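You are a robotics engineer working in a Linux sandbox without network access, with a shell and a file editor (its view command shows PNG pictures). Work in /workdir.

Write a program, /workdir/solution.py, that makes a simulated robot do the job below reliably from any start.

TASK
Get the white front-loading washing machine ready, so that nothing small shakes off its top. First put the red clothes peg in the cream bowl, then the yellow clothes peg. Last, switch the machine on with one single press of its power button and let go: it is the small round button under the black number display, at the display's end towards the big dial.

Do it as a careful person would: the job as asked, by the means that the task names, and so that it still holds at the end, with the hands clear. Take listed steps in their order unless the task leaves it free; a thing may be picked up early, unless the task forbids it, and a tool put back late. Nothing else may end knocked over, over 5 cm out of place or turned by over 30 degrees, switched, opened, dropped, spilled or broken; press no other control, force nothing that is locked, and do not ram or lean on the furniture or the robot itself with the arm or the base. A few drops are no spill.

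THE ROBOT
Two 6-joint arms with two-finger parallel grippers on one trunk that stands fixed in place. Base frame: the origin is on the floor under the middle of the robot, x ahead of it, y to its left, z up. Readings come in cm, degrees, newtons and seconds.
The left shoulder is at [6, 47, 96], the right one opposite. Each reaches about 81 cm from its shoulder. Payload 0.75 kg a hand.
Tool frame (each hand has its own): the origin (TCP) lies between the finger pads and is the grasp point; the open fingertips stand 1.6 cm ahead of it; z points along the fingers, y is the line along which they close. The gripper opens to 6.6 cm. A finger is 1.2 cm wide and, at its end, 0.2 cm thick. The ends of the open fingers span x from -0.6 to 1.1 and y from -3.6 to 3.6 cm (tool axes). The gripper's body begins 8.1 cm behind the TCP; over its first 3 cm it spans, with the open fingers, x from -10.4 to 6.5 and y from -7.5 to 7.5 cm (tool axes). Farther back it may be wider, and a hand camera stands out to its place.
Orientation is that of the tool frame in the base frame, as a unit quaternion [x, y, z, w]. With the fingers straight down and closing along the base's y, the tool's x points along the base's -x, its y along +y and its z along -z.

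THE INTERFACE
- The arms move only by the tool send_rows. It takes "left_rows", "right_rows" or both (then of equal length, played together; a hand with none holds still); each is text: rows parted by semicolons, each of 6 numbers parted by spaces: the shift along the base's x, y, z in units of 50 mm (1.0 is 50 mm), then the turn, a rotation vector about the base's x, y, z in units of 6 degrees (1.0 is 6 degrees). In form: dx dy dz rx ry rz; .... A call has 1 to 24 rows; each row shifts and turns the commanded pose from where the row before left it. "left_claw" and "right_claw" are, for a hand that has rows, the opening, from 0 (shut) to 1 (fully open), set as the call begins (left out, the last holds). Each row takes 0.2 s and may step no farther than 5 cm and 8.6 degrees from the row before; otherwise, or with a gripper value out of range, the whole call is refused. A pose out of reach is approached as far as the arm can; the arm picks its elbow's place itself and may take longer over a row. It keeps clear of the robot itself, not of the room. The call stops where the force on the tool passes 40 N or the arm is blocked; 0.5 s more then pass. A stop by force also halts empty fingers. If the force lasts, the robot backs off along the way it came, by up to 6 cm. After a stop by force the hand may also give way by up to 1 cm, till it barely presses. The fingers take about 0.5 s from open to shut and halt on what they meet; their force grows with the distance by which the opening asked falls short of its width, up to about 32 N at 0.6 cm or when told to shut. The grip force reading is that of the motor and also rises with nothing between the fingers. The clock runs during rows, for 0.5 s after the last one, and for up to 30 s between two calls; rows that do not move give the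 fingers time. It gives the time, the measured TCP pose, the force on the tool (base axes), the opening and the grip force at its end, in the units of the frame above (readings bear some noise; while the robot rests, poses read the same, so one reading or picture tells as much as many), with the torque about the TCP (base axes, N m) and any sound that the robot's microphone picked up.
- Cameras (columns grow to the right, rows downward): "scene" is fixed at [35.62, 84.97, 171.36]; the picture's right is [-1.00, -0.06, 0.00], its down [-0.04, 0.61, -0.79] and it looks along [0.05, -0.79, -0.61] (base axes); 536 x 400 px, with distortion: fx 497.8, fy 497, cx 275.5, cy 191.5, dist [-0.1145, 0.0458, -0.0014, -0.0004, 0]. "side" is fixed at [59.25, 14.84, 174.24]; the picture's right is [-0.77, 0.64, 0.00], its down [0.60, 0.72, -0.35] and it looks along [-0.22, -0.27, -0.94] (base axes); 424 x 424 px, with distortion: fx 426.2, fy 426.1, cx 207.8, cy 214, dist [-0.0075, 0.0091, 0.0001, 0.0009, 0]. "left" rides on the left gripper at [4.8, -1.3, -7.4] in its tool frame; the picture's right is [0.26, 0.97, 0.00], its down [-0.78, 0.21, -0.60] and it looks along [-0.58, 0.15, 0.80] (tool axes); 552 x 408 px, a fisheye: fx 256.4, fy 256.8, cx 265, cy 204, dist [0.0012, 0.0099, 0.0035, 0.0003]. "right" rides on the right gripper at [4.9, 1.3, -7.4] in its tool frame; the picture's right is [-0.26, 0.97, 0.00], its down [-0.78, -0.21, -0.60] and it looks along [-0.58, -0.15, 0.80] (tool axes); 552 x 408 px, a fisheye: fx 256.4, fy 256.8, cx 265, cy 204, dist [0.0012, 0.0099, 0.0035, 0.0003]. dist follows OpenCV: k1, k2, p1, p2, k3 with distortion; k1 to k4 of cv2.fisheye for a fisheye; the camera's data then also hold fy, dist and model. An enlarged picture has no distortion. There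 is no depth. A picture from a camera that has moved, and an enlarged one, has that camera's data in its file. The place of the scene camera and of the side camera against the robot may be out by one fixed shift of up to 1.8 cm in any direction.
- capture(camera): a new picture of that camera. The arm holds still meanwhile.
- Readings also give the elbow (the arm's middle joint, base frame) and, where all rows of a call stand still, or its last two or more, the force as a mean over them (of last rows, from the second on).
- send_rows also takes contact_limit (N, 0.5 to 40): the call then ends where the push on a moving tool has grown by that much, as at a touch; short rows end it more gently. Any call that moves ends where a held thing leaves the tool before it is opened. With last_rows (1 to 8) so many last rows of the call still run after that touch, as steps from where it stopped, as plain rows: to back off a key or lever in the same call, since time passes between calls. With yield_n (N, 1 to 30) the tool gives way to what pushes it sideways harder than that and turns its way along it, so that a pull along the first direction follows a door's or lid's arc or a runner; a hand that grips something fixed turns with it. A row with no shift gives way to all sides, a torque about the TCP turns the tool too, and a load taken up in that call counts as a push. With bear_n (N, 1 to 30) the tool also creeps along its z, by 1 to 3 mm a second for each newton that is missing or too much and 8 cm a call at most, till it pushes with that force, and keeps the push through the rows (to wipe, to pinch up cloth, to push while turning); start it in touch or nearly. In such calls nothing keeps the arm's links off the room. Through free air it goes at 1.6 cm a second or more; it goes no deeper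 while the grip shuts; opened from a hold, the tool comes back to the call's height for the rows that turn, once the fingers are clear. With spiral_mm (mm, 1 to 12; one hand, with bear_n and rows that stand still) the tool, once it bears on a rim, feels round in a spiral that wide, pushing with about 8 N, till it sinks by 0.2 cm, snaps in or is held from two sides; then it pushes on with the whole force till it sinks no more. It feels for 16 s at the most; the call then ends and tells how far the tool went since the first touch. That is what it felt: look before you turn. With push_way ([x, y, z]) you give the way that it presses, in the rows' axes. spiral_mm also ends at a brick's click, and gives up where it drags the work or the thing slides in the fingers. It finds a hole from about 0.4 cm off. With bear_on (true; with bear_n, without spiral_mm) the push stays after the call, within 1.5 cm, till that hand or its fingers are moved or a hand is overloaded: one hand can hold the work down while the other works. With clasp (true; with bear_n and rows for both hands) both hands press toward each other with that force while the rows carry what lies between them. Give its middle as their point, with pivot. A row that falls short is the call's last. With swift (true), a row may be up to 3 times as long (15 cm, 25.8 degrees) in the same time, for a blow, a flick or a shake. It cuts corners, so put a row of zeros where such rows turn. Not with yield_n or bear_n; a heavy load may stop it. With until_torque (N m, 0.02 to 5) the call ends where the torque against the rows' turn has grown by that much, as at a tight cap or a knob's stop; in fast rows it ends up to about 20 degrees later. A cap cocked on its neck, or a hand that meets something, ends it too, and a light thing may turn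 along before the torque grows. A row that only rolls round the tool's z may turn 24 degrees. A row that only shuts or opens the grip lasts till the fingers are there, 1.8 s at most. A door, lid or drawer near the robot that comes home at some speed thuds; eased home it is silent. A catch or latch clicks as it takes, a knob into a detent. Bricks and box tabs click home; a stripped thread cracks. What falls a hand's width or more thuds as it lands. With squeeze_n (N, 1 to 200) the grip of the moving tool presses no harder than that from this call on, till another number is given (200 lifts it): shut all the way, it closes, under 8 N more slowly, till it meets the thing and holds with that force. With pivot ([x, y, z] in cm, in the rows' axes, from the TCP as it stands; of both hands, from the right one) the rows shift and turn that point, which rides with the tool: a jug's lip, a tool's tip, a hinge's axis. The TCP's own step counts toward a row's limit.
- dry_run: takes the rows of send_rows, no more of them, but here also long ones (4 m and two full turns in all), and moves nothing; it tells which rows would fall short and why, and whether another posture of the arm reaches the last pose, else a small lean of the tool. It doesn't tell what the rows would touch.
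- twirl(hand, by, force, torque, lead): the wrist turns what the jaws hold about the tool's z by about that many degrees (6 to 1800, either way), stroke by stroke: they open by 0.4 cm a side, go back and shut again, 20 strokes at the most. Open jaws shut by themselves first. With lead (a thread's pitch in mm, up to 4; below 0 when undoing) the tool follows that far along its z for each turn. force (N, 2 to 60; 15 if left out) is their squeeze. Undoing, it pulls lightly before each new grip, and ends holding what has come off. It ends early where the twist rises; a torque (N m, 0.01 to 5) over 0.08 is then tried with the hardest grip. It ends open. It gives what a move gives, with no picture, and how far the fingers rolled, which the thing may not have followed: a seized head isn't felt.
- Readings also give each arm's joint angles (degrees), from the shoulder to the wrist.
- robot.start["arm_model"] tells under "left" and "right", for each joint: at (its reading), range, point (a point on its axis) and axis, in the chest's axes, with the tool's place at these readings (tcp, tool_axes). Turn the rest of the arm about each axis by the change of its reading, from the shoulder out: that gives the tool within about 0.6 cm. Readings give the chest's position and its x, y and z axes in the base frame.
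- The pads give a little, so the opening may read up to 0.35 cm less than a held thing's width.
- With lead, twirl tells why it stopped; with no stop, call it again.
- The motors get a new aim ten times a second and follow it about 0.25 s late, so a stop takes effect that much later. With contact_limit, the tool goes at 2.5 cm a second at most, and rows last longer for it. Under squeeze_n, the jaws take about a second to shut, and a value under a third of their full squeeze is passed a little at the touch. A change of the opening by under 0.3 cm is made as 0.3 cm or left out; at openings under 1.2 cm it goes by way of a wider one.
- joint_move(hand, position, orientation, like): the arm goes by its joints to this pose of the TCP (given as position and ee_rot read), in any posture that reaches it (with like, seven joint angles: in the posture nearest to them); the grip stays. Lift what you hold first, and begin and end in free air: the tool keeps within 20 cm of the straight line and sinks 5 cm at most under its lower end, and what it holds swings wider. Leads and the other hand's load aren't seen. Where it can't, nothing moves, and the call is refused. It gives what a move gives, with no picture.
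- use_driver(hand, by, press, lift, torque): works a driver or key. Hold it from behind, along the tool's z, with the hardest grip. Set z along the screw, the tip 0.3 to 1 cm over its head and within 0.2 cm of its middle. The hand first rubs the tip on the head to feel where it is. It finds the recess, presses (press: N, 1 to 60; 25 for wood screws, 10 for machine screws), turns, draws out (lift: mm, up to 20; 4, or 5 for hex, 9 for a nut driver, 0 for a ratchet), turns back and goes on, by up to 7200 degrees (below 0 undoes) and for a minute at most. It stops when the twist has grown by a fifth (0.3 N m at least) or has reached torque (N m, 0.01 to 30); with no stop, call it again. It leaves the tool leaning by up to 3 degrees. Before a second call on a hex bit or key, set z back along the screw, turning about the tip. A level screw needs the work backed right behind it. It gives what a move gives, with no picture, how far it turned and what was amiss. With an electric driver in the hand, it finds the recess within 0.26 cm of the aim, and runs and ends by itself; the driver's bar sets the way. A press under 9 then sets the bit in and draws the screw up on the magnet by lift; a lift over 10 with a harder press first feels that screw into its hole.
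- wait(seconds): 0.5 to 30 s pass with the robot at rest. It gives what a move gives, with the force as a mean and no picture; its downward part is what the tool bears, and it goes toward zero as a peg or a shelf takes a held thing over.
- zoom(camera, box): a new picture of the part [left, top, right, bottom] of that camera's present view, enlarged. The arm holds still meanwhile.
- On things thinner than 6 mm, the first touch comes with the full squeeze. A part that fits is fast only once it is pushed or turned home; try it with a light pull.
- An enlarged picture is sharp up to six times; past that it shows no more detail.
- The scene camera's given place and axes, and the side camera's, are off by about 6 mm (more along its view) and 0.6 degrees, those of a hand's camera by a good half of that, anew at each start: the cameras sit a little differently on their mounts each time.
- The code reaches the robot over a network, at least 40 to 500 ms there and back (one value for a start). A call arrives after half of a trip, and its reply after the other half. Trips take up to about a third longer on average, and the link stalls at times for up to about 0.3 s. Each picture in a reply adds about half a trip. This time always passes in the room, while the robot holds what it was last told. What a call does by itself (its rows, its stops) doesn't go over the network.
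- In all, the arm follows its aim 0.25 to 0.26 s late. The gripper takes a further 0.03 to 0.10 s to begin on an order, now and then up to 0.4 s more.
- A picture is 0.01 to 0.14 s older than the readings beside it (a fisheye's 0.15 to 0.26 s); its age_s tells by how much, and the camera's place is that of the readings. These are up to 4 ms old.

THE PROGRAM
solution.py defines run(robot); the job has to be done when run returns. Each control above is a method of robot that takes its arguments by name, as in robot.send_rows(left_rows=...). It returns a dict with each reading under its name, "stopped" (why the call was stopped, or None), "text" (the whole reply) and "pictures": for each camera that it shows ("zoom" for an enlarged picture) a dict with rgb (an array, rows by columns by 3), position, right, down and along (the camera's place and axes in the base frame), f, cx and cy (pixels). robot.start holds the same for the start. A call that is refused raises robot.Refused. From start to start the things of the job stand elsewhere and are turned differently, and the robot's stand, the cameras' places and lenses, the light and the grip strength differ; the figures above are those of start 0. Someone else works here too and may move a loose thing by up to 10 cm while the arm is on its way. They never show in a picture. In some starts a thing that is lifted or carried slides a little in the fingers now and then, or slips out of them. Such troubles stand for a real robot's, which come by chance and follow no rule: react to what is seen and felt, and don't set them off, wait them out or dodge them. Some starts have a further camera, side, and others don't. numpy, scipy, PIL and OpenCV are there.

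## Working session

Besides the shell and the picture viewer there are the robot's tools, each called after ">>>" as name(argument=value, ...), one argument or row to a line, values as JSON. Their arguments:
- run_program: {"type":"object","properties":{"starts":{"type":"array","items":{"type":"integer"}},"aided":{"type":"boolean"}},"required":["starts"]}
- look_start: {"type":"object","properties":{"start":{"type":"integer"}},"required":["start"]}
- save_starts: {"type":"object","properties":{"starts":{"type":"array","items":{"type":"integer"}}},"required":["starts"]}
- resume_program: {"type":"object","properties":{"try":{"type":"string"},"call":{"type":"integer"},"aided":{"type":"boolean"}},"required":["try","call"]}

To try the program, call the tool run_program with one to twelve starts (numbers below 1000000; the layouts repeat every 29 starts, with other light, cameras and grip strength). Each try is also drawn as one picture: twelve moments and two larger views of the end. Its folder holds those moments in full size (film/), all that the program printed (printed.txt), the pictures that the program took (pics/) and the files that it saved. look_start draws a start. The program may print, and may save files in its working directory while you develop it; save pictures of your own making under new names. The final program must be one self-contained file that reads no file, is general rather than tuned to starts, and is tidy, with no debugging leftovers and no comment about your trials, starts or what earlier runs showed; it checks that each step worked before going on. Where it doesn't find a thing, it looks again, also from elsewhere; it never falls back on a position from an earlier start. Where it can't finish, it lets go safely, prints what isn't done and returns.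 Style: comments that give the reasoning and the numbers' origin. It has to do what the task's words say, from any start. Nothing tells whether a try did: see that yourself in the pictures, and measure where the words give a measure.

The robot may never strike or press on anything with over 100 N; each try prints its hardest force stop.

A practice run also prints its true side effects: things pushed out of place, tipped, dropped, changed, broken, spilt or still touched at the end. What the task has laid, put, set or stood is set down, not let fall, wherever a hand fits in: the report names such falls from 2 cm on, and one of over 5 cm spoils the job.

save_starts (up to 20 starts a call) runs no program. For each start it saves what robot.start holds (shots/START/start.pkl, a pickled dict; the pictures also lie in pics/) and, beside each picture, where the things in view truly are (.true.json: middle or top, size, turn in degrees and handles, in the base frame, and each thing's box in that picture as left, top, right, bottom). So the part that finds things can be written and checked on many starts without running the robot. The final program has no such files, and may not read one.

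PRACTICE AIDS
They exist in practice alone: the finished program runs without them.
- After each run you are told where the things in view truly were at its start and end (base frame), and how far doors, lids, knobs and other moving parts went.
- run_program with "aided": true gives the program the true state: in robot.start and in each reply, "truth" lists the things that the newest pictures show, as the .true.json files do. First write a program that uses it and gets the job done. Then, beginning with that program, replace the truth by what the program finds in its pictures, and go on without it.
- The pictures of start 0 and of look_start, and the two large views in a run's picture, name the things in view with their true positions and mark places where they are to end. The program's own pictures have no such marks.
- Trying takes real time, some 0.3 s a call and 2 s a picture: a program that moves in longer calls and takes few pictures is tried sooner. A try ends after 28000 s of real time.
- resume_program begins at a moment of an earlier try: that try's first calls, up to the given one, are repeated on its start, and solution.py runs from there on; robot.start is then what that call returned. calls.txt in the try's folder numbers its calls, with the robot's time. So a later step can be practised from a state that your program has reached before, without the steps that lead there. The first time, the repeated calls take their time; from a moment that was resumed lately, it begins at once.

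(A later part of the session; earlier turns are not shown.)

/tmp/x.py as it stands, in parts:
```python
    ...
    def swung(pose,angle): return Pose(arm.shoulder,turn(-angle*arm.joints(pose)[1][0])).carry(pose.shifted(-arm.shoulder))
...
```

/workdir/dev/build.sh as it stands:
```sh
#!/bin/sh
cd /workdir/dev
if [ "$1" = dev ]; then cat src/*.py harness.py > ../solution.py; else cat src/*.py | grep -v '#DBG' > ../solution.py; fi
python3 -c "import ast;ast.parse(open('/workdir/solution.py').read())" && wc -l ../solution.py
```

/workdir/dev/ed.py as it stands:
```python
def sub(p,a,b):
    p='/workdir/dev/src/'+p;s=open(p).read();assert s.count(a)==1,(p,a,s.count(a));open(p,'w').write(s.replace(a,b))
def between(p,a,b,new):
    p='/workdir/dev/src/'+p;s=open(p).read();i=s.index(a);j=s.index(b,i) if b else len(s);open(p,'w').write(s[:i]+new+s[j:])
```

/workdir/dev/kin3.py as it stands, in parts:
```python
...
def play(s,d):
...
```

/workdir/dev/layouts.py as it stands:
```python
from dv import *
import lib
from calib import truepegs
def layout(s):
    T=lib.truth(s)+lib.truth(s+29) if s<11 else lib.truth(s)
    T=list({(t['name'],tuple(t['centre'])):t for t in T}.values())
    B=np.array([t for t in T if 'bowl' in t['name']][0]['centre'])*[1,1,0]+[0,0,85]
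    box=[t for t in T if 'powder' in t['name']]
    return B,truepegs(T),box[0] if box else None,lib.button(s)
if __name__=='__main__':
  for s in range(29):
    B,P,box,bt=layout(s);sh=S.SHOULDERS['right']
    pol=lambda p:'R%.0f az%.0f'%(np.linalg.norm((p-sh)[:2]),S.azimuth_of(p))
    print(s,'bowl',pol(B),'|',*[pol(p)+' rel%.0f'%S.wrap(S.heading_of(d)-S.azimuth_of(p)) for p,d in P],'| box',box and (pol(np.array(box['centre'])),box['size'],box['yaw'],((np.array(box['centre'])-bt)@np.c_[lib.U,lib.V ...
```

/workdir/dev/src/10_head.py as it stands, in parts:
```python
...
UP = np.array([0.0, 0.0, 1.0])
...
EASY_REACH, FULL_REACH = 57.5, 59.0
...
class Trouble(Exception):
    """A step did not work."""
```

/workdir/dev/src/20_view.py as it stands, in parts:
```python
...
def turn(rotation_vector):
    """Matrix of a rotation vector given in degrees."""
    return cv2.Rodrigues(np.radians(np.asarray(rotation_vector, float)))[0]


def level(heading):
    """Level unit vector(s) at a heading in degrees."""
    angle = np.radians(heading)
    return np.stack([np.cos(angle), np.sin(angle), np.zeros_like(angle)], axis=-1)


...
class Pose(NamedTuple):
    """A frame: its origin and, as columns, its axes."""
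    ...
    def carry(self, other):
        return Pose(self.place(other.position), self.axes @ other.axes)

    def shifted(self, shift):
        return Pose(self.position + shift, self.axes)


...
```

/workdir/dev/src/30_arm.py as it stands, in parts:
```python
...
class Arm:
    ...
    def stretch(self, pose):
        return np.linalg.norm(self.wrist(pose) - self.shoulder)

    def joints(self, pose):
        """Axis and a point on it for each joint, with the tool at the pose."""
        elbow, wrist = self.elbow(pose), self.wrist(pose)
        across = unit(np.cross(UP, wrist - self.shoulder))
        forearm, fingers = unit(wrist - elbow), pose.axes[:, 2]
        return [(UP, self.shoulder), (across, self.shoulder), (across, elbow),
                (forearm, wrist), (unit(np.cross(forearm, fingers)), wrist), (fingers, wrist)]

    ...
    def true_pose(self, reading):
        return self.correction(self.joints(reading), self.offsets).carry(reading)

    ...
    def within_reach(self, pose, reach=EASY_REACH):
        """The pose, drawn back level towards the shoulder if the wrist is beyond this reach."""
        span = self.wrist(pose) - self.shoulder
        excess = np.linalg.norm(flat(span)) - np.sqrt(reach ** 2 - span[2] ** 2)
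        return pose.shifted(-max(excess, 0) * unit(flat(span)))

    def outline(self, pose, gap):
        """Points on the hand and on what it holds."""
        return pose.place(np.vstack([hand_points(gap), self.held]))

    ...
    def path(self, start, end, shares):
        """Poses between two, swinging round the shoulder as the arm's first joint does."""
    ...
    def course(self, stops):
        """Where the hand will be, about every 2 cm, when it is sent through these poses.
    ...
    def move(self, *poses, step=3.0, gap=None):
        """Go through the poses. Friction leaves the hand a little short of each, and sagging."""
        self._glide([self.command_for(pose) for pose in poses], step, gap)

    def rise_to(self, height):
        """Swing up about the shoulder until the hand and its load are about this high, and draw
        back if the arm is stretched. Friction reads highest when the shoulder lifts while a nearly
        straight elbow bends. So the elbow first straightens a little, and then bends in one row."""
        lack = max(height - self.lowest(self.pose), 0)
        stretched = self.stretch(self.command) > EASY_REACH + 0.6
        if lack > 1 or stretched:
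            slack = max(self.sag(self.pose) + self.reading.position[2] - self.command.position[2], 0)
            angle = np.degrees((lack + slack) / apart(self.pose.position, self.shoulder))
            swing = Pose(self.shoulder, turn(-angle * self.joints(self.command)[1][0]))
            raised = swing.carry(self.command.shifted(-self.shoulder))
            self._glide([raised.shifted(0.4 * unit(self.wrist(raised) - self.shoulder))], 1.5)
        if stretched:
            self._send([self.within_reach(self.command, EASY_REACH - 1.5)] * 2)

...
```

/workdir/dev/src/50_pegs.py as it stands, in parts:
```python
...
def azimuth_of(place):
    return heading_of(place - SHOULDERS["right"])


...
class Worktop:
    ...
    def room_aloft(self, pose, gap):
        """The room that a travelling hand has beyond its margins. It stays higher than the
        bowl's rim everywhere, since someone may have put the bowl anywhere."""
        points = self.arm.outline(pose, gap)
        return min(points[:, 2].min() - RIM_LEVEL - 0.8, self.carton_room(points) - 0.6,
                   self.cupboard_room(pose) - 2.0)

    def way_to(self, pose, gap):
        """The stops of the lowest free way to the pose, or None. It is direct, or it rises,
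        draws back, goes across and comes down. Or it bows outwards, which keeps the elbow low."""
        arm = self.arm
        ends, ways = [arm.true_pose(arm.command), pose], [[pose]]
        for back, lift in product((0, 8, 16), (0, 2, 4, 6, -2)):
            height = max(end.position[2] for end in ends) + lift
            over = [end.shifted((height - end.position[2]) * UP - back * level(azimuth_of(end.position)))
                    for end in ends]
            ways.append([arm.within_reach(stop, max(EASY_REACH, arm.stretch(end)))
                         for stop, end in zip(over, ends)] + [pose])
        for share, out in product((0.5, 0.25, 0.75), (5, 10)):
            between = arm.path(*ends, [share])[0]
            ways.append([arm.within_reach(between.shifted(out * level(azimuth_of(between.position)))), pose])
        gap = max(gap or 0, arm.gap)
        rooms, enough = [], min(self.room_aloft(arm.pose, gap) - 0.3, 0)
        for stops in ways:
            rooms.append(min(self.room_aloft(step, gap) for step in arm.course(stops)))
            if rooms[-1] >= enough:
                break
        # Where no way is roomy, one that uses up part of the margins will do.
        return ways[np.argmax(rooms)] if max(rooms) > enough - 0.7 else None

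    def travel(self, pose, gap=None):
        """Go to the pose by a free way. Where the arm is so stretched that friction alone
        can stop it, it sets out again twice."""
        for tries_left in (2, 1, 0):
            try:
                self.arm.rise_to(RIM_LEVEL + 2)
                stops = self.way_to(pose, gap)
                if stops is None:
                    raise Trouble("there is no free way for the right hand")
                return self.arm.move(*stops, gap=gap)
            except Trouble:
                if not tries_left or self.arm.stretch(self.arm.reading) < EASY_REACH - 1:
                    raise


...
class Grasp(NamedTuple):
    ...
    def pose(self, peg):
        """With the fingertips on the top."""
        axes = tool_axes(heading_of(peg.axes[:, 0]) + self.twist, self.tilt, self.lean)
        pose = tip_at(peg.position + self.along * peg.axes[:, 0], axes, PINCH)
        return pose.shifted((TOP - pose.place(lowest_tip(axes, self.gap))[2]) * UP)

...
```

```bash
cd /workdir/dev; python3 - <<'E'
from ed import *
between('50_pegs.py','    def way_to(self','        gap = max(gap or 0, arm.gap)','''    def ways_to(self, pose):
        """The stops of ways to the pose, the plainest first."""
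        arm = self.arm
        ends = [arm.true_pose(arm.command), pose]
        yield [pose]
        for back, lift in product((0, 8, 16), (0, 2, 4, 6, -2)):  # rise, draw back, go across and down
            height = max(end.position[2] for end in ends) + lift
            over = [end.shifted((height - end.position[2]) * UP - back * level(azimuth_of(end.position)))
                    for end in ends]
            yield [arm.within_reach(stop, max(EASY_REACH, arm.stretch(end)))
                   for stop, end in zip(over, ends)] + [pose]
        for share, out in product((0.5, 0.25, 0.75), (5, 10)):  # bow outwards, which keeps the elbow low
            between = arm.path(*ends, [share])[0]
            yield [arm.within_reach(between.shifted(out * level(azimuth_of(between.position)))), pose]
        for azimuth in (30, 36, 42):  # swing out from under the cupboard, and change posture there
            yield [arm.swung(end, max(azimuth - azimuth_of(end.position), 0) * UP) for end in ends] + [pose]

    def free_way(self, pose, gap):
        """The stops of the plainest free way to the pose."""
        arm = self.arm
''')
between('50_pegs.py','        gap = max(gap or 0, arm.gap)','    def travel(self','''        gap = max(gap or 0, arm.gap)
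        enough, tried = min(self.room_aloft(arm.pose, gap) - 0.3, 0), []
        for stops in self.ways_to(pose):
            room = min(self.room_aloft(step, gap) for step in arm.course(stops))
            if room >= enough:
                return stops
            tried.append((room, stops))
        room, stops = max(tried, key=lambda way: way[0])
        if room < enough - 0.7:  # where no way is roomy, one that uses up part of the margins will do
            raise Trouble("there is no free way for the right hand")
        return stops

''')
sub('50_pegs.py','''                stops = self.way_to(pose, gap)
                if stops is None:
                    raise Trouble("there is no free way for the right hand")
                return self.arm.move(*stops, gap=gap)
''','''                return self.arm.move(*self.free_way(pose, gap), gap=gap)
''')
sub('30_arm.py','''    def outline(self, pose, gap):''','''    def swung(self, pose, rotation_vector):
        """The pose, turned about the shoulder."""
        return Pose(self.shoulder, turn(rotation_vector)).carry(pose.shifted(-self.shoulder))

    def outline(self, pose, gap):''')
sub('30_arm.py','''            swing = Pose(self.shoulder, turn(-angle * self.joints(self.command)[1][0]))
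            raised = swing.carry(self.command.shifted(-self.shoulder))
''','''            raised = self.swung(self.command, -angle * self.joints(self.command)[1][0])
''')
E
cat > /tmp/d1.py <<'E'
import sys;sys.path.insert(0,'/workdir/dev')
from kin3 import *
for s,d in [(3,(7,-4)),(20,(7.8,-1.4)),(23,(5.6,-1.3)),(0,(4.3,6.6)),(21,(-3.5,-5.3))]:
    print(play(s,np.array([*d,0.]))[:2])
E
python3 /tmp/d1.py 2>&1 | cut -c1-400
```

```text
(True, '3 [7.0, -4.0] R79 grasp r [ 51.5 -23.8] 2 [2.4, 0.0, 0.0, 0.0, 3.8] 0.0 | release 4.7 tilt 66 58.9 | grasp y [57.6 -9. ] 152 [0.5, 190.0, 50.0, 0.0, 4.1] 0.0 | laid [ 51.5  -23.82] -58 | grasp y [ 51.5 -23.8] -58 [1.5, 0.0, 0.0, 0.0, 3.8] 0.0 | release 5.2 tilt 64 58.9')
(True, '20 [7.8, -1.4] R78 grasp r [ 52.6 -21.2] -98 [2.4, 30.0, 0.0, 0.0, 4.7] 0.0 | release 4.5 tilt 66 58.6 | grasp y [60.   2.6] -139 [0.5, 180.0, 50.0, 0.0, 3.8] 0.0 | laid [ 52.57 -21.2 ] 111 | grasp y [ 52.6 -21.2] 111 [1.5, 0.0, 5.0, 0.0, 3.8] 0.0 | release 5.1 tilt 62 59.0')
(True, '23 [5.6, -1.3] R76 grasp r [ 48.8 -27.3] 166 [0.5, 180.0, 45.0, 0.0, 3.8] 0.0 | laid [ 48.79 -27.32] 106 | grasp r [ 48.8 -27.3] 106 [2.4, 0.0, 5.0, 0.0, 3.8] 0.0 | release 4.1 tilt 66 57.9 | grasp y [58.3 -9.9] 39 [2.4, 0.0, 30.0, 0.0, 3.8] 0.0 | release 4.4 tilt 64 58.6')
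(True, '0 [4.3, 6.6] R78 grasp r [ 50.9 -24.7] 23 [2.4, 0.0, 0.0, 0.0, 3.8] 0.0 | release 4.5 tilt 66 59.0 | grasp y [51.5 -5.1] 17 [1.5, 0.0, 25.0, 0.0, 3.8] 0.0 | laid [ 50.94 -24.7 ] 27 | grasp y [ 50.9 -24.7] 27 [2.4, 0.0, 15.0, 0.0, 3.8] 0.0 | release 4.9 tilt 66 59.0')
(True, '21 [-3.5, -5.3] R60 grasp r [ 51.6 -28.3] 106 [0.5, 5.0, 50.0, 0.0, 4.0] 0.0 | release 2.3 tilt 36 49.9 | grasp y [58.3 -3.1] 6 [0.5, 0.0, 45.0, 0.0, 3.8] 0.0 | release 2.6 tilt 40 49.0')
```

```bash
cd /workdir/dev; (python3 kin3.py 1 100 > /tmp/k1.txt 2>&1 &  python3 kin3.py 2 100 > /tmp/k2.txt 2>&1; wait); cut -c1-330 /tmp/k1.txt /tmp/k2.txt
```

```text
0 of 100 laid/drawn [25.  3.]
0 of 100 laid/drawn [29.  2.]
```

```bash
cd /workdir/dev; python3 kin.py 2>&1 | grep -c '!!'; ./build.sh dev; cat >> ../solution.py <<'E'
MOST_FALL=0.3
E
```

```text
0
1403 ../solution.py
```

>>> run_program(
  starts=[3,10,23,20,0],
  aided=true,
)

```text
start 3: the program ran to its end; ended at 288 s after 181 calls; force stops 0; side effects: clothes peg was let fall 2 cm into its place; picture: runs/024_start3/film.png
truly, at the start (base frame, cm): clothes peg middle [51.6, -24.2, 85.5], turned 2.0 degrees; crumb bowl middle [75.2, -21.9, 88.2], turned -13.0 degrees; clothes peg middle [57.8, -8.6, 85.5], turned 152.0 degrees; washing machine power button middle [39.2, -1.0, 76.0], slid to -0.0 (shut 0.0, open 0.2); clothes peg jaw middle [51.7, -23.4, 85.5], turned to -0.0 degrees (shut 0.0, open 14.0); washing machine start button middle [31.7, -8.4, 76.0], slid to -0.0 (shut 0.0, open 0.2); right laundry drawer middle [50.8, -39.5, 129.6], slid to 0.0 (shut 0.0, open 21.8); clothes peg jaw middle [57.3, -9.3, 85.5], turned to -0.0 degrees (shut 0.0, open 14.0); washing machine program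 dial middle [49.5, 10.6, 77.6], turned to 0.0 degrees (shut 0.0, open 315.0)
truly, at the end (base frame, cm): clothes peg middle [75.3, -21.9, 85.9], turned 23.0 degrees; crumb bowl middle [75.2, -21.9, 88.2], turned -13.0 degrees; clothes peg middle [51.7, -24.9, 85.5], turned 114.0 degrees; washing machine power button middle [39.2, -1.0, 76.0], slid to -0.0 (shut 0.0, open 0.2); clothes peg jaw middle [50.9, -25.1, 85.5], turned to -0.0 degrees (shut 0.0, open 14.0); clothes peg jaw middle [75.1, -21.1, 85.9], turned to -0.0 degrees (shut 0.0, open 14.0); washing machine start button middle [31.7, -8.4, 76.0], slid to -0.0 (shut 0.0, open 0.2); washing powder box middle [75.7, 6.3, 97.5], turned -135.0 degrees; washing machine program dial middle [49.5, 10.6, 77.6], turned to 0.0 degrees (shut 0.0, open 315.0); right laundry drawer middle [50.8, -39.5, 129.6], slid to -0.0 (shut 0.0, open 21.8)
truly, parts that move: washing machine power button slides from 0 (shut) to 2 (open) mm: -0 at the start, -0 to -0 on the way, -0 at the end; clothes peg jaw turns from 0 (shut) to 14 (open) degrees: -0 at the start, -0 to -0 on the way, -0 at the end; washing machine start button slides from 0 (shut) to 2 (open) mm: -0 at the start, -0 to -0 on the way, -0 at the end; right laundry drawer slides from 0 (shut) to 218 (open) mm: 0 at the start, 0 to 0 on the way, -0 at the end; clothes peg jaw turns from 0 (shut) to 14 (open) degrees: -0 at the start, -0 to -0 on the way, -0 at the end; washing machine program dial turns from 0 (shut) to 315 (open) degrees: 0 at the start, 0 to 0 on the way, 0 at the end; washing machine soap drawer slides from 0 (shut) to 200 (open) mm: 0 at the start, 0 to 0 on the way, 0 at the end; clothes peg jaw turns from 0 (shut) to 14 (open) degrees: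 -0 at the start, -0 to -0 on the way, -0 at the end
grasp r [ 52.  -23.3] 3 [2.4, 0.0, 20.0, 0.0, 3.8] 0.0
   shut 0.81 True [ 0.23 -0.38  0.05]
laid [ 51.84 -23.4 ] 22
grasp r [ 51.8 -23.4] 22 [1.5, 0.0, 15.0, 0.0, 3.8] 0.0
   shut 0.92 True [ 0.36 -0.62  0.04]
release 3.8 tilt 58 58.6
in r 5.0 
grasp y [57.7 -8.3] 153 [0.5, 190.0, 50.0, 0.0, 4.1] 0.0
   shut 1.13 True [ 0.02 -0.04  0.08]
   slid 1.13 0.89
laid [ 51.75 -23.48] -56
grasp y [ 51.7 -23.5] -56 [1.5, 0.0, 30.0, 0.0, 3.8] 0.0
  CALL 114 None None
  CALL 115 None None
   shut 0.81 True [3.3  1.85 0.92]
  CALL 132 None None
bowl [ 75.79 -21.2 ] [ 65.04 -17.35] 0.01
  CALL 135 stopped in row 6 (right hand): the arm was blocked (upper arm on somet None
Trying again, since the right arm was stopped (stopped in row 6 (right hand): the arm was blocked (upper arm on something outside); the commanded pose is now the measured one).
laid [ 50.89 -22.99] 115
grasp y [ 50.9 -23. ] 115 [1.5, 0.0, 30.0, 0.0, 3.8] 0.0
  CALL 152 None None
  CALL 153 None None
grasp y [ 51.4 -24.8] 114 [1.5, 0.0, 30.0, 0.0, 3.8] 0.0
Trying again, since there is no free way for the right hand.
in y 0.0 [0.22 0.22 0.23]
in y 0.0 [0.22 0.22 0.23]
grasp y [ 51.5 -24.8] 114 [1.5, 0.0, 30.0, 0.0, 3.8] 0.0
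Trying again, since there is no free way for the right hand.
in y 0.0 [0.21 0.22 0.23]
in y 0.0 [0.22 0.22 0.23]
grasp y [ 51.5 -24.8] 114 [1.5, 0.0, 30.0, 0.0, 3.8] 0.0
Trying again, since there is no free way for the right hand.
in y 0.0 [0.22 0.22 0.23]
in y 0.0 [0.22 0.22 0.22]
grasp y [ 51.5 -24.8] 114 [1.5, 0.0, 30.0, 0.0, 3.8] 0.0
Trying again, since there is no free way for the right hand.
in y 0.0 [0.22 0.22 0.23]
in y 0.0 [0.22 0.22 0.23]
grasp y [ 51.5 -24.8] 114 [1.5, 0.0, 30.0, 0.0, 3.8] 0.0
Trying again, since there is no free way for the right hand.
in y 0.0 [0.22 0.22 0.23]
in y 0.0 [0.21 0.22 0.23]
grasp y [ 51.5 -24.9] 114 [1.5, 0.0, 30.0, 0.0, 3.8] 0.0
Trying again, since there is no free way for the right hand.
in y 0.0 [0.22 0.22 0.23]
in y 0.0 [0.21 0.22 0.23]
grasp y [ 51.5 -24.8] 114 [1.5, 0.0, 30.0, 0.0, 3.8] 0.0
Trying again, since there is no free way for the right hand.
Trying again, since there is no free way for the right hand.
Stopped, since there is no free way for the right hand. Not done: the yellow peg is not in the bowl; the machine is not on.
calls 181 views 66

start 10: the program ran to its end; ended at 484 s after 313 calls; force stops 0; side effects: peg on the floor; peg was dropped, not set down; clothes peg was let fall 90 cm into its place; picture: runs/024_start10/film.png
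truly, at the start (base frame, cm): clothes peg middle [52.7, -20.9, 85.5], turned 131.0 degrees; crumb bowl middle [72.2, -16.5, 88.2], turned 73.0 degrees; clothes peg middle [56.5, -7.5, 85.5], turned -74.0 degrees; washing machine power button middle [39.2, -1.0, 76.0], slid to -0.0 (shut 0.0, open 0.2); clothes peg jaw middle [52.0, -21.3, 85.5], turned to -0.0 degrees (shut 0.0, open 14.0); washing machine start button middle [31.7, -8.4, 76.0], slid to -0.0 (shut 0.0, open 0.2); right laundry drawer middle [50.8, -39.5, 129.6], slid to 0.0 (shut 0.0, open 21.8); clothes peg jaw middle [57.4, -7.4, 85.5], turned to -0.0 degrees (shut 0.0, open 14.0); washing machine program dial middle [49.5, 10.6, 77.6], turned to 0.0 degrees (shut 0.0, open 315.0)
truly, at the end (base frame, cm): clothes peg middle [72.2, -16.7, 85.6], turned 32.0 degrees; crumb bowl middle [72.2, -16.5, 88.2], turned 73.0 degrees; clothes peg middle [33.6, -17.2, 0.5], turned 132.0 degrees; washing machine power button middle [39.2, -1.0, 76.0], slid to -0.0 (shut 0.0, open 0.2); washing machine start button middle [31.7, -8.4, 76.0], slid to -0.0 (shut 0.0, open 0.2); right laundry drawer middle [50.8, -39.5, 129.6], slid to 0.0 (shut 0.0, open 21.8); clothes peg jaw middle [72.3, -16.6, 86.4], turned to -0.0 degrees (shut 0.0, open 14.0); washing machine program dial middle [49.5, 10.6, 77.6], turned to 0.0 degrees (shut 0.0, open 315.0)
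truly, parts that move: washing machine power button slides from 0 (shut) to 2 (open) mm: -0 at the start, -0 to -0 on the way, -0 at the end; clothes peg jaw turns from 0 (shut) to 14 (open) degrees: -0 at the start, -0 to -0 on the way, -0 at the end; washing machine start button slides from 0 (shut) to 2 (open) mm: -0 at the start, -0 to -0 on the way, -0 at the end; right laundry drawer slides from 0 (shut) to 218 (open) mm: 0 at the start, 0 to 0 on the way, 0 at the end; clothes peg jaw turns from 0 (shut) to 14 (open) degrees: -0 at the start, -0 to -0 on the way, -0 at the end; washing machine program dial turns from 0 (shut) to 315 (open) degrees: 0 at the start, 0 to 0 on the way, 0 at the end; washing machine soap drawer slides from 0 (shut) to 200 (open) mm: 0 at the start, 0 to 0 on the way, 0 at the end; clothes peg jaw turns from 0 (shut) to 14 (open) degrees: -0 at the start, -0 to -0 on the way, -0 at the end
grasp r [ 53.5 -21.8] 131 [1.5, -5.0, 15.0, 0.0, 4.0] 0.0
   shut 0.94 True [0.01 0.03 0.21]
laid [ 53.55 -21.58] 26
grasp r [ 53.5 -21.6] 26 [1.5, 0.0, 15.0, 0.0, 3.8] 0.0
   shut 0.94 True [ 0.33 -0.46  0.11]
release 3.4 tilt 54 58.8
in r 4.8 
grasp y [58.2 -8. ] -74 [0.5, 160.0, 45.0, 0.0, 4.4] 0.0
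   shut 1.15 True [-0.05  0.06  0.13]
laid [ 53.19 -22.01] -54
grasp y [ 53.2 -22. ] -54 [1.5, 0.0, 30.0, 0.0, 3.8] 0.0
  CALL 119 None None
  CALL 120 None None
   shut 0.79 True [3.21 2.16 0.76]
  CALL 137 None None
bowl [ 73.64 -17.35] [ 73.64 -16.45] 0.16
release 4.8 tilt 46 58.9
  CALL 139 None None
  CALL 142 None None
  CALL 144 None None
Trying again, since the right arm does not get to its aim.
  CALL 145 None None
bowl [ 73.64 -16.45] [64.99 -2.35] 0.04
bowl [ 70.34 -18.15] [61.69 -4.1 ] 0.04
bowl [ 70.39 -18.15] [60.94 -7.85] 0.04
bowl [ 70.24 -18.2 ] [61.19 -7.85] 0.03
bowl [ 70.24 -18.35] [61.29 -6.  ] 0.04
Trying again, since the bowl was not found.
bowl [ 70.24 -18.2 ] [61.04 -7.95] 0.03
bowl [ 70.34 -18.3 ] [61.54 -7.15] 0.04
bowl [ 70.24 -18.3 ] [61.04 -7.95] 0.04
bowl [ 70.24 -18.2 ] [61.44 -6.3 ] 0.03
bowl [ 70.24 -18.3 ] [61.44 -5.5 ] 0.04
Trying again, since the bowl was not found.
bowl [ 70.24 -18.35] [61.29 -3.7 ] 0.03
bowl [ 70.24 -18.2 ] [61.84 -3.1 ] 0.03
bowl [ 70.24 -18.3 ] [61.04 -7.15] 0.04
bowl [ 70.34 -18.3 ] [61.39 -5.55] 0.03
bowl [ 70.24 -18.2 ] [61.44 -4.75] 0.03
Trying again, since the bowl was not found.
bowl [ 70.39 -18.3 ] [61.59 -4.25] 0.04
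bowl [ 70.39 -18.2 ] [61.99 -3.7 ] 0.03
bowl [ 70.39 -18.3 ] [61.19 -8.3 ] 0.03
bowl [ 70.34 -18.3 ] [61.24 -3.65] 0.02
bowl [ 70.24 -18.2 ] [61.04 -8.1 ] 0.04
Trying again, since the bowl was not found.
bowl [ 70.19 -18.3 ] [60.84 -7.8 ] 0.03
bowl [ 70.24 -18.2 ] [61.59 -5.05] 0.04
bowl [ 70.34 -18.2 ] [61.14 -7.85] 0.04
bowl [ 70.24 -18.45] [61.59 -5.  ] 0.03
bowl [ 70.39 -18.15] [61.74 -5.  ] 0.04
Trying again, since the bowl was not found.
bowl [ 70.24 -18.3 ] [61.19 -6.75] 0.04
bowl [ 70.09 -18.3 ] [61.54 -4.75] 0.05
bowl [ 70.39 -18.05] [61.19 -8.5 ] 0.04
  CALL 287 stopped in row 11 (right hand): the held thing left the tool; the comm thud
Trying again, since the right arm was stopped (stopped in row 11 (right hand): the held thing left the tool; the commanded pose is now the measured one).
in y 0.0 [0.13 0.26 0.27]
in y 0.0 [0.12 0.26 0.27]
Stopped, since the yellow peg was not found. Not done: the yellow peg is not in the bowl; the machine is not on.
calls 313 views 108

start 23: the program ran to its end; ended at 267 s after 170 calls; force stops 0; side effects: none; picture: runs/024_start23/film.png
truly, at the start (base frame, cm): clothes peg middle [48.8, -26.8, 85.5], turned 166.0 degrees; crumb bowl middle [73.3, -25.3, 88.2], turned -100.0 degrees; clothes peg middle [58.6, -10.2, 85.5], turned 39.0 degrees; washing machine power button middle [39.2, -1.0, 76.0], slid to -0.0 (shut 0.0, open 0.2); clothes peg jaw middle [48.4, -27.6, 85.5], turned to -0.0 degrees (shut 0.0, open 14.0); right laundry drawer middle [50.8, -39.5, 129.6], slid to 0.0 (shut 0.0, open 21.8); clothes peg jaw middle [58.2, -9.5, 85.5], turned to -0.0 degrees (shut 0.0, open 14.0); washing machine start button middle [31.7, -8.4, 76.0], slid to -0.0 (shut 0.0, open 0.2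); washing machine program dial middle [49.5, 10.6, 77.6], turned to 0.0 degrees (shut 0.0, open 315.0)
truly, at the end (base frame, cm): clothes peg middle [73.2, -25.1, 85.9], turned -157.0 degrees; crumb bowl middle [73.3, -25.3, 88.2], turned -100.0 degrees; clothes peg middle [74.0, -25.4, 87.0], turned 6.0 degrees; washing machine power button middle [39.2, -1.0, 76.0], slid to -0.0 (shut 0.0, open 0.2); washing machine start button middle [31.7, -8.4, 76.0], slid to -0.0 (shut 0.0, open 0.2); washing machine program dial middle [49.5, 10.6, 77.6], turned to 0.0 degrees (shut 0.0, open 315.0); right laundry drawer middle [50.8, -39.5, 129.6], slid to 0.0 (shut 0.0, open 21.8); clothes peg jaw middle [73.3, -25.9, 85.9], turned to -0.0 degrees (shut 0.0, open 14.0); clothes peg jaw middle [74.1, -24.6, 87.0], turned to -0.0 degrees (shut 0.0, open 14.0)
truly, parts that move: washing machine power button slides from 0 (shut) to 2 (open) mm: -0 at the start, -0 to 2 on the way, -0 at the end; clothes peg jaw turns from 0 (shut) to 14 (open) degrees: -0 at the start, -0 to -0 on the way, -0 at the end; right laundry drawer slides from 0 (shut) to 218 (open) mm: 0 at the start, 0 to 0 on the way, 0 at the end; clothes peg jaw turns from 0 (shut) to 14 (open) degrees: -0 at the start, -0 to -0 on the way, -0 at the end; washing machine start button slides from 0 (shut) to 2 (open) mm: -0 at the start, -0 to -0 on the way, -0 at the end; washing machine program dial turns from 0 (shut) to 315 (open) degrees: 0 at the start, 0 to 0 on the way, 0 at the end; clothes peg jaw turns from 0 (shut) to 14 (open) degrees: -0 at the start, -0 to -0 on the way, -0 at the end; clothes peg jaw turns from 0 (shut) to 14 (open) degrees: -0 at the start, -0 to -0 on the way, -0 at the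 end
grasp r [ 48.8 -27.8] 165 [0.5, 180.0, 30.0, 0.0, 3.8] 0.0
   shut 1.19 True [ 0.02 -0.23  0.09]
laid [ 48.94 -27.83] 106
grasp r [ 48.9 -27.8] 106 [0.5, 180.0, 30.0, 0.0, 3.8] 0.0
   shut 1.19 True [-0.12 -0.13  0.09]
release 2.9 tilt 42 58.9
in r 6.2 
grasp y [ 58.9 -10.6] 38 [0.5, 0.0, 35.0, 0.0, 3.8] 0.0
   shut 1.1 True [ 0.22 -0.11  0.07]
laid [ 48.86 -27.86] 29
grasp y [ 48.9 -27.9] 29 [0.5, 0.0, 35.0, 0.0, 3.8] 0.0
   shut 1.1 True [ 0.1  -0.05  0.04]
release 2.7 tilt 42 58.8
in y 6.0 [0.25 0.27 0.46]
  CALL 165 None click
   pressed 1 0.07 [-0.71 -0.04 -0.24]
lit 0.47
Both pegs are in the bowl, and the machine is on.
calls 170 views 48

start 20: the program ran to its end; ended at 690 s after 358 calls; force stops 0; side effects: peg is still touched; peg jaw is still touched; peg does not stay where it was left; picture: runs/024_start20/film.png
truly, at the start (base frame, cm): clothes peg middle [52.1, -21.2, 85.5], turned -98.0 degrees; crumb bowl middle [67.4, -8.8, 88.2], turned 22.0 degrees; clothes peg middle [59.6, 2.8, 85.5], turned -139.0 degrees; washing machine power button middle [39.2, -1.0, 76.0], slid to -0.0 (shut 0.0, open 0.2); right laundry drawer middle [50.8, -39.5, 129.6], slid to 0.0 (shut 0.0, open 21.8); clothes peg jaw middle [52.9, -21.5, 85.5], turned to -0.0 degrees (shut 0.0, open 14.0); washing machine start button middle [31.7, -8.4, 76.0], slid to -0.0 (shut 0.0, open 0.2); washing machine program dial middle [49.5, 10.6, 77.6], turned to 0.0 degrees (shut 0.0, open 315.0); clothes peg jaw middle [60.0, 2.1, 85.5], turned to -0.0 degrees (shut 0.0, open 14.0)
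truly, at the end (base frame, cm): clothes peg middle [67.6, -8.9, 85.9], turned 38.0 degrees; crumb bowl middle [67.4, -8.8, 88.2], turned 22.0 degrees; clothes peg middle [53.6, -24.3, 86.8], turned -163.0 degrees; washing machine power button middle [39.2, -1.0, 76.0], slid to -0.0 (shut 0.0, open 0.2); clothes peg jaw middle [53.7, -25.0, 86.5], turned to -0.0 degrees (shut 0.0, open 14.0); clothes peg jaw middle [67.2, -8.2, 85.9], turned to -0.0 degrees (shut 0.0, open 14.0); washing machine start button middle [31.7, -8.4, 76.0], slid to -0.0 (shut 0.0, open 0.2); washing machine program dial middle [49.5, 10.6, 77.6], turned to 0.0 degrees (shut 0.0, open 315.0); right laundry drawer middle [50.8, -39.5, 129.6], slid to 0.0 (shut 0.0, open 21.8)
truly, parts that move: washing machine power button slides from 0 (shut) to 2 (open) mm: -0 at the start, -0 to -0 on the way, -0 at the end; right laundry drawer slides from 0 (shut) to 218 (open) mm: 0 at the start, 0 to 0 on the way, 0 at the end; clothes peg jaw turns from 0 (shut) to 14 (open) degrees: -0 at the start, -0 to -0 on the way, -0 at the end; washing machine start button slides from 0 (shut) to 2 (open) mm: -0 at the start, -0 to -0 on the way, -0 at the end; washing machine program dial turns from 0 (shut) to 315 (open) degrees: 0 at the start, 0 to 0 on the way, 0 at the end; clothes peg jaw turns from 0 (shut) to 14 (open) degrees: -0 at the start, -0 to -0 on the way, -0 at the end; clothes peg jaw turns from 0 (shut) to 14 (open) degrees: -0 at the start, -0 to -0 on the way, -0 at the end; washing machine soap drawer slides from 0 (shut) to 200 (open) mm: 0 at the start, 0 to 0 on the way, 0 at the end
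7.84 -9.55] [67.69 -9.2 ] 0.29
release 3.4 tilt 48 58.6
  CALL 138 None None
  CALL 141 None None
Trying again, since the right arm does not get to its aim.
  CALL 144 None None
bowl [67.69 -9.2 ] [67.54 -9.25] 0.21
  CALL 148 stopped in row 8 (right hand): the arm was blocked (upper arm on somet None
Trying again, since the right arm was stopped (stopped in row 8 (right hand): the arm was blocked (upper arm on something outside); the commanded pose is now the measured one).
laid [ 52.47 -21.83] 123
grasp y [ 52.5 -21.8] 123 [0.5, 0.0, 35.0, 0.0, 3.8] 0.0
  CALL 166 None None
  CALL 167 None None
grasp y [ 54.4 -24.9] 122 [0.5, 0.0, 35.0, 0.0, 3.8] 0.0
  CALL 173 None None
  CALL 177 None None
   shut 0.99 True [-3.84 -0.69  0.18]
  CALL 185 None None
bowl [67.79 -9.55] [ 58.59 -24.2 ] 0.05
bowl [ 66.74 -11.  ] [ 58.84 -21.3 ] 0.01
bowl [ 66.74 -11.  ] [ 57.64 -24.3 ] 0.06
bowl [ 66.74 -11.  ] [ 57.39 -23.95] 0.06
bowl [ 66.74 -11.  ] [ 56.59 -22.9 ] 0.02
Trying again, since the bowl was not found.
bowl [ 66.74 -11.  ] [ 81.69 -25.7 ] 0.03
bowl [ 66.74 -11.  ] [ 58.49 -25.  ] 0.08
bowl [ 66.74 -11.  ] [ 58.34 -25.15] 0.04
bowl [ 66.74 -11.  ] [ 57.39 -23.95] 0.04
bowl [ 66.74 -11.  ] [ 58.09 -24.75] 0.07
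Trying again, since the bowl was not found.
bowl [ 66.74 -11.  ] [ 57.54 -23.95] 0.07
bowl [ 66.74 -11.  ] [ 71.29 -22.25] 0.02
bowl [ 66.74 -11.  ] [ 81.09 -24.95] 0.02
bowl [ 66.74 -11.  ] [ 58.34 -25.  ] 0.06
bowl [ 66.74 -11.  ] [ 58.19 -24.55] 0.06
Trying again, since the bowl was not found.
bowl [ 66.74 -11.  ] [ 57.24 -23.65] 0.02
bowl [ 66.74 -11.  ] [ 58.89 -21.  ] 0.01
bowl [ 66.74 -11.  ] [ 57.54 -22.85] 0.01
bowl [ 66.74 -11.  ] [ 58.44 -21.3 ] 0.01
bowl [ 66.74 -11.  ] [ 58.19 -24.85] 0.06
Trying again, since the bowl was not found.
bowl [ 66.74 -11.  ] [ 58.19 -24.85] 0.03
bowl [ 66.74 -11.  ] [ 58.34 -25.  ] 0.06
bowl [ 66.74 -11.  ] [ 56.59 -22.75] 0.02
bowl [ 66.74 -11.  ] [ 57.64 -24.15] 0.07
bowl [ 66.74 -11.  ] [ 58.19 -24.7 ] 0.04
Trying again, since the bowl was not found.
bowl [ 66.74 -11.  ] [ 58.34 -24.85] 0.06
bowl [ 66.74 -11.  ] [ 63.49 -19.7 ] 0.01
bowl [ 66.64 -11.  ] [ 58.24 -24.85] 0.08
bowl [ 66.74 -11.  ] [ 57.54 -23.95] 0.02
bowl [ 66.74 -11.1 ] [ 56.59 -23.  ] 0.01
Trying again, since the right arm does not get to its aim.
Trying again, since the right arm does not get to its aim.
Stopped, since the right arm does not get to its aim. Not done: the yellow peg is not in the bowl; the machine is not on.
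calls 358 views 108

start 0: the program ran to its end; ended at 260 s after 170 calls; force stops 0; side effects: none; picture: runs/024_start0/film.png
truly, at the start (base frame, cm): clothes peg middle [51.2, -25.0, 85.5], turned 23.0 degrees; crumb bowl middle [66.3, -9.3, 88.2], turned 51.0 degrees; clothes peg middle [51.8, -5.5, 85.5], turned 17.0 degrees; clothes peg jaw middle [51.0, -24.2, 85.5], turned to -0.0 degrees (shut 0.0, open 14.0); clothes peg jaw middle [51.6, -4.7, 85.5], turned to -0.0 degrees (shut 0.0, open 14.0); washing machine start button middle [35.3, -11.9, 76.0], slid to -0.0 (shut 0.0, open 0.2); right laundry drawer middle [54.4, -43.1, 129.6], slid to 0.0 (shut 0.0, open 21.8); washing machine program dial middle [53.1, 7.0, 77.6], turned to 0.0 degrees (shut 0.0, open 315.0); washing powder box middle [69.1, 12.9, 97.5], turned -135.0 degrees
truly, at the end (base frame, cm): clothes peg middle [66.6, -10.0, 85.9], turned 31.0 degrees; crumb bowl middle [66.3, -9.3, 88.2], turned 51.0 degrees; clothes peg middle [67.6, -9.5, 86.9], turned 29.0 degrees; washing machine power button middle [42.7, -4.5, 76.0], slid to -0.0 (shut 0.0, open 0.2); washing machine start button middle [35.3, -11.9, 76.0], slid to -0.0 (shut 0.0, open 0.2); clothes peg jaw middle [66.3, -9.2, 85.9], turned to -0.0 degrees (shut 0.0, open 14.0); washing machine program dial middle [53.1, 7.0, 77.6], turned to 0.0 degrees (shut 0.0, open 315.0); right laundry drawer middle [54.4, -43.1, 129.6], slid to 0.0 (shut 0.0, open 21.8); clothes peg jaw middle [67.3, -8.7, 86.9], turned to -0.0 degrees (shut 0.0, open 14.0)
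truly, parts that move: clothes peg jaw turns from 0 (shut) to 14 (open) degrees: -0 at the start, -0 to -0 on the way, -0 at the end; clothes peg jaw turns from 0 (shut) to 14 (open) degrees: -0 at the start, -0 to -0 on the way, -0 at the end; washing machine start button slides from 0 (shut) to 2 (open) mm: -0 at the start, -0 to -0 on the way, -0 at the end; right laundry drawer slides from 0 (shut) to 218 (open) mm: 0 at the start, 0 to 0 on the way, 0 at the end; washing machine program dial turns from 0 (shut) to 315 (open) degrees: 0 at the start, 0 to 0 on the way, 0 at the end; washing machine power button slides from 0 (shut) to 2 (open) mm: -0 at the start, -0 to 1.2 on the way, -0 at the end; washing machine soap drawer slides from 0 (shut) to 200 (open) mm: 0 at the start, 0 to 0 on the way, 0 at the end; clothes peg jaw turns from 0 (shut) to 14 (open) degrees: -0 at the start, -0 to -0 on the way, -0 at the end
grasp r [ 51.3 -24.8] 22 [0.5, 0.0, 30.0, 0.0, 3.8] 0.0
   shut 1.06 True [ 0.32 -0.62  0.01]
laid [ 51.3  -24.94] 23
grasp r [ 51.3 -24.9] 23 [0.5, 0.0, 30.0, 0.0, 3.8] 0.0
   shut 1.06 True [ 0.19 -0.26  0.01]
release 2.8 tilt 46 58.4
in r 4.3 
grasp y [52.2 -5.2] 17 [0.5, 0.0, 35.0, 0.0, 3.8] 0.0
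   shut 1.06 True [ 0.17 -0.13  0.09]
laid [ 51.3  -24.94] 27
grasp y [ 51.3 -24.9] 27 [0.5, 0.0, 35.0, 0.0, 3.8] 0.0
   shut 1.06 True [ 0.34 -0.53  0.02]
release 2.9 tilt 46 58.5
in y 7.3 [0.22 0.26 0.53]
  CALL 165 None click
   pressed 1 0 [-0.7  -0.08 -0.19]
lit 0.46
Both pegs are in the bowl, and the machine is on.
calls 170 views 47
```

```bash
cd /workdir/dev; cat mv.py; ls ../runs/024_start3; sed -n 95,140p ../runs/024_start3/calls.txt | cut -c1-150 | head -10; python3 mv.py 024_start3 92 136
```

```text
from dv import *
import sys
from scipy.spatial.transform import Rotation as R
def show(run,lo,hi,side='right'):
    M=pickle.load(open(f'/workdir/runs/{run}/moves.pkl','rb'));L=log(run);a=arm(side,None);cmd=None
    for m in M:
        k=m['k'].get(side+'_rows')
        if not k:continue
        rows=np.array([r.split() for r in k.split(';')],float);p=S.Pose(np.array(m[side+'_position']),R.from_quat(m[side+'_ee_rot']).as_matrix())
        if lo<=m['n']<=hi:
            print(m['n'],len(rows),'d',rows[:,:3].sum(0)*5,'at',p.position,'tilt %.0f str %.1f'%(np.degrees(np.arccos(-p.axes[2,2])),a.stretch(p)),'F',m[side+'_force'],'gap',m[side+'_finger_gap'],'STOP' if m['stopped'] else '',m.get('heard') or '')
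    for l in L:
        if lo<=l['n']<=hi and l['truth']:print(' view',l['n'],[(t['name'][:11],t['centre']) for t in l['truth'] if t['name'] in('crumb bowl','clothes peg')])
if __name__=='__main__':show(sys.argv[1],int(sys.argv[2]),int(sys.argv[3]),*sys.argv[4:])
calls.txt
film
film.png
moves.pkl
pics
printed.txt
solution.py
views.pkl
95 149.2 s send_rows
96 150.4 s send_rows
97 151.5 s send_rows
98 153.4 s send_rows
99 155.5 s send_rows
100 158.4 s send_rows
101 161.6 s send_rows
102 161.8 s capture
103 167.9 s send_rows
104 169.8 s send_rows
92 2 d [ 0.   0.  -0.3] at [56.95 -8.67 87.63] tilt 51 str 56.4 F [3.7, 5.7, 5.1] gap 4.08  
93 2 d [ 0.   0.  -0.3] at [57.   -8.67 87.37] tilt 51 str 56.4 F [1.1, 4.4, 5.3] gap 4.08  
94 2 d [ 0.   0.  -0.3] at [57.   -8.63 87.09] tilt 51 str 56.5 F [1.6, 3.9, 4.8] gap 4.08  
95 2 d [ 0.   0.  -0.3] at [57.01 -8.65 86.96] tilt 52 str 56.4 F [4.9, 9.6, 6.7] gap 4.1  
96 2 d [ 0.   0.  -0.3] at [57.02 -8.64 86.96] tilt 52 str 56.4 F [2.7, 5.6, 7.9] gap 4.13  
97 2 d [0.   0.   0.37] at [57.02 -8.63 86.96] tilt 52 str 56.3 F [-1.3, 0.5, 6.5] gap 4.13  
98 5 d [0. 0. 0.] at [57.04 -8.61 87.03] tilt 52 str 56.3 F [2.9, 5.5, 6.2] gap 1.13  
99 6 d [0. 0. 3.] at [56.73 -8.9  87.17] tilt 51 str 56.6 F [-2.8, -3.0, -6.3] gap 1.03  
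100 11 d [0.41 0.49 8.86] at [57.47 -8.1  95.55] tilt 54 str 57.2 F [4.2, 6.0, -6.9] gap 1.03  
101 12 d [ 11.65 -15.97  -0.78] at [ 69.04 -24.13  97.3 ] tilt 40 str 56.6 F [-27.1, -8.8, -5.4] gap 0.89  
103 24 d [-13.29  -1.01  -2.37] at [ 55.85 -25.1   95.36] tilt 50 str 57.5 F [-13.6, -1.8, -0.4] gap 0.89  
104 6 d [-3.27 -0.94 -0.34] at [ 52.77 -26.11  95.15] tilt 51 str 57.7 F [-6.6, -0.1, 0.2] gap 0.89  
106 11 d [-0.04  0.   -7.41] at [ 52.66 -26.21  88.02] tilt 51 str 56.6 F [6.5, 0.1, 5.0] gap 0.89  
107 2 d [ 0.   0.  -0.3] at [ 52.66 -26.21  87.77] tilt 51 str 56.7 F [6.3, 0.1, 5.1] gap 0.89  
108 2 d [ 0.   0.  -0.3] at [ 52.64 -26.21  87.44] tilt 51 str 56.6 F [5.7, -0.4, 4.6] gap 0.89  
109 2 d [ 0.   0.  -0.3] at [ 52.63 -26.22  87.3 ] tilt 51 str 56.6 F [1.2, -0.6, 5.4] gap 0.89  
110 2 d [ 0.   0.  -0.3] at [ 52.65 -26.18  87.23] tilt 51 str 56.6 F [2.1, -2.4, 8.6] gap 0.89  
111 2 d [0.   0.   0.29] at [ 52.62 -26.1   87.2 ] tilt 51 str 56.5 F [2.5, -0.9, 6.8] gap 0.89  
112 5 d [0. 0. 0.] at [ 52.58 -26.17  87.08] tilt 51 str 56.5 F [6.0, -0.1, 4.1] gap 2.19  
113 12 d [1.21 0.19 9.92] at [ 53.63 -26.01  94.54] tilt 47 str 56.9 F [0.0, 0.7, -6.9] gap 2.19  
114 24 d [-1.45  1.62  0.25] at [ 53.46 -25.63  96.33] tilt 45 str 60.6 F [6.2, -0.7, 0.6] gap 6.56  
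115 24 d [-1.84  1.87  0.31] at [ 53.41 -25.63  96.04] tilt 45 str 60.6 F [5.5, 0.3, 0.3] gap 6.56  
116 4 d [ 0.01  0.01 -1.76] at [ 52.96 -25.67  92.8 ] tilt 47 str 60.1 F [1.4, -0.8, -4.8] gap 6.56  
119 8 d [ 0.37 -1.1  -4.5 ] at [ 53.34 -26.61  89.12] tilt 46 str 59.1 F [30.0, 5.2, -0.1] gap 3.75  
120 11 d [-1.86  2.2   0.54] at [ 51.71 -24.57  90.38] tilt 45 str 57.9 F [15.2, 3.7, 1.0] gap 3.75  
123 11 d [ 2.71 -3.67 -3.25] at [ 54.38 -28.03  87.92] tilt 45 str 59.4 F [-7.5, -1.3, 4.1] gap 3.75  
124 11 d [-2.12  2.11 -0.29] at [ 52.34 -26.07  87.37] tilt 45 str 57.7 F [4.7, 1.2, 3.8] gap 3.75  
125 2 d [ 0.   0.  -0.3] at [ 52.27 -26.11  87.06] tilt 45 str 57.6 F [2.1, -0.1, 2.5] gap 3.75  
126 2 d [ 0.   0.  -0.3] at [ 52.3  -26.1   87.02] tilt 45 str 57.5 F [2.3, -0.1, 3.9] gap 3.75  
127 2 d [ 0.   0.  -0.3] at [ 52.31 -26.11  86.99] tilt 45 str 57.5 F [-0.4, -0.8, 6.6] gap 3.75  
128 2 d [0.   0.   0.43] at [ 52.32 -26.1   86.99] tilt 45 str 57.6 F [-12.3, -2.8, 3.1] gap 3.75  
129 5 d [0. 0. 0.] at [ 52.3  -26.1   86.96] tilt 45 str 57.6 F [-23.9, -5.6, 2.8] gap 0.81  
130 6 d [0. 0. 3.] at [ 52.05 -26.17  88.14] tilt 46 str 58.0 F [-8.8, -1.3, -6.2] gap 0.81  
131 9 d [0.49 0.43 6.91] at [ 52.79 -25.55  94.91] tilt 45 str 58.3 F [-6.5, -0.2, -7.9] gap 0.78  
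132 24 d [19.1  -1.74  2.51] at [ 53.83 -25.61  99.82] tilt 44 str 60.6 F [-7.6, -1.3, 1.7] gap 0.78  
133 4 d [ 0.02  0.03 -2.  ] at [ 53.72 -25.53  95.97] tilt 45 str 60.0 F [35.2, 6.2, 1.4] gap 0.78  
135 12 d [-19.84  -5.69   0.78] at [ 47.86 -26.58  95.51] tilt 45 str 53.8 F [-15.0, -2.6, -4.7] gap 0.78 STOP 
136 24 d [20.31  4.31  1.69] at [ 68.08 -22.34  97.17] tilt 43 str 57.3 F [-27.0, -7.5, -3.6] gap 0.78  
 view 102 [('clothes peg', [75.3, -21.9, 85.9]), ('crumb bowl', [75.2, -21.9, 88.2]), ('clothes peg', [70.9, -23.2, 95.3])]
 view 105 [('clothes peg', [75.3, -21.9, 85.9]), ('crumb bowl', [75.2, -21.9, 88.2]), ('clothes peg', [51.0, -24.3, 93.6])]
 view 117 [('clothes peg', [75.3, -21.9, 85.9]), ('crumb bowl', [75.2, -21.9, 88.2]), ('clothes peg', [50.9, -24.3, 85.5])]
 view 118 [('clothes peg', [75.3, -21.9, 85.9]), ('crumb bowl', [75.2, -21.9, 88.2]), ('clothes peg', [50.9, -24.3, 85.5])]
 view 121 [('clothes peg', [75.3, -21.9, 85.9]), ('crumb bowl', [75.2, -21.9, 88.2]), ('clothes peg', [50.9, -24.3, 85.5])]
 view 122 [('clothes peg', [75.3, -21.9, 85.9]), ('crumb bowl', [75.2, -21.9, 88.2]), ('clothes peg', [50.9, -24.3, 85.5])]
 view 134 [('clothes peg', [75.3, -21.9, 85.9]), ('crumb bowl', [75.2, -21.9, 88.2]), ('clothes peg', [50.8, -23.7, 94.5])]
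```

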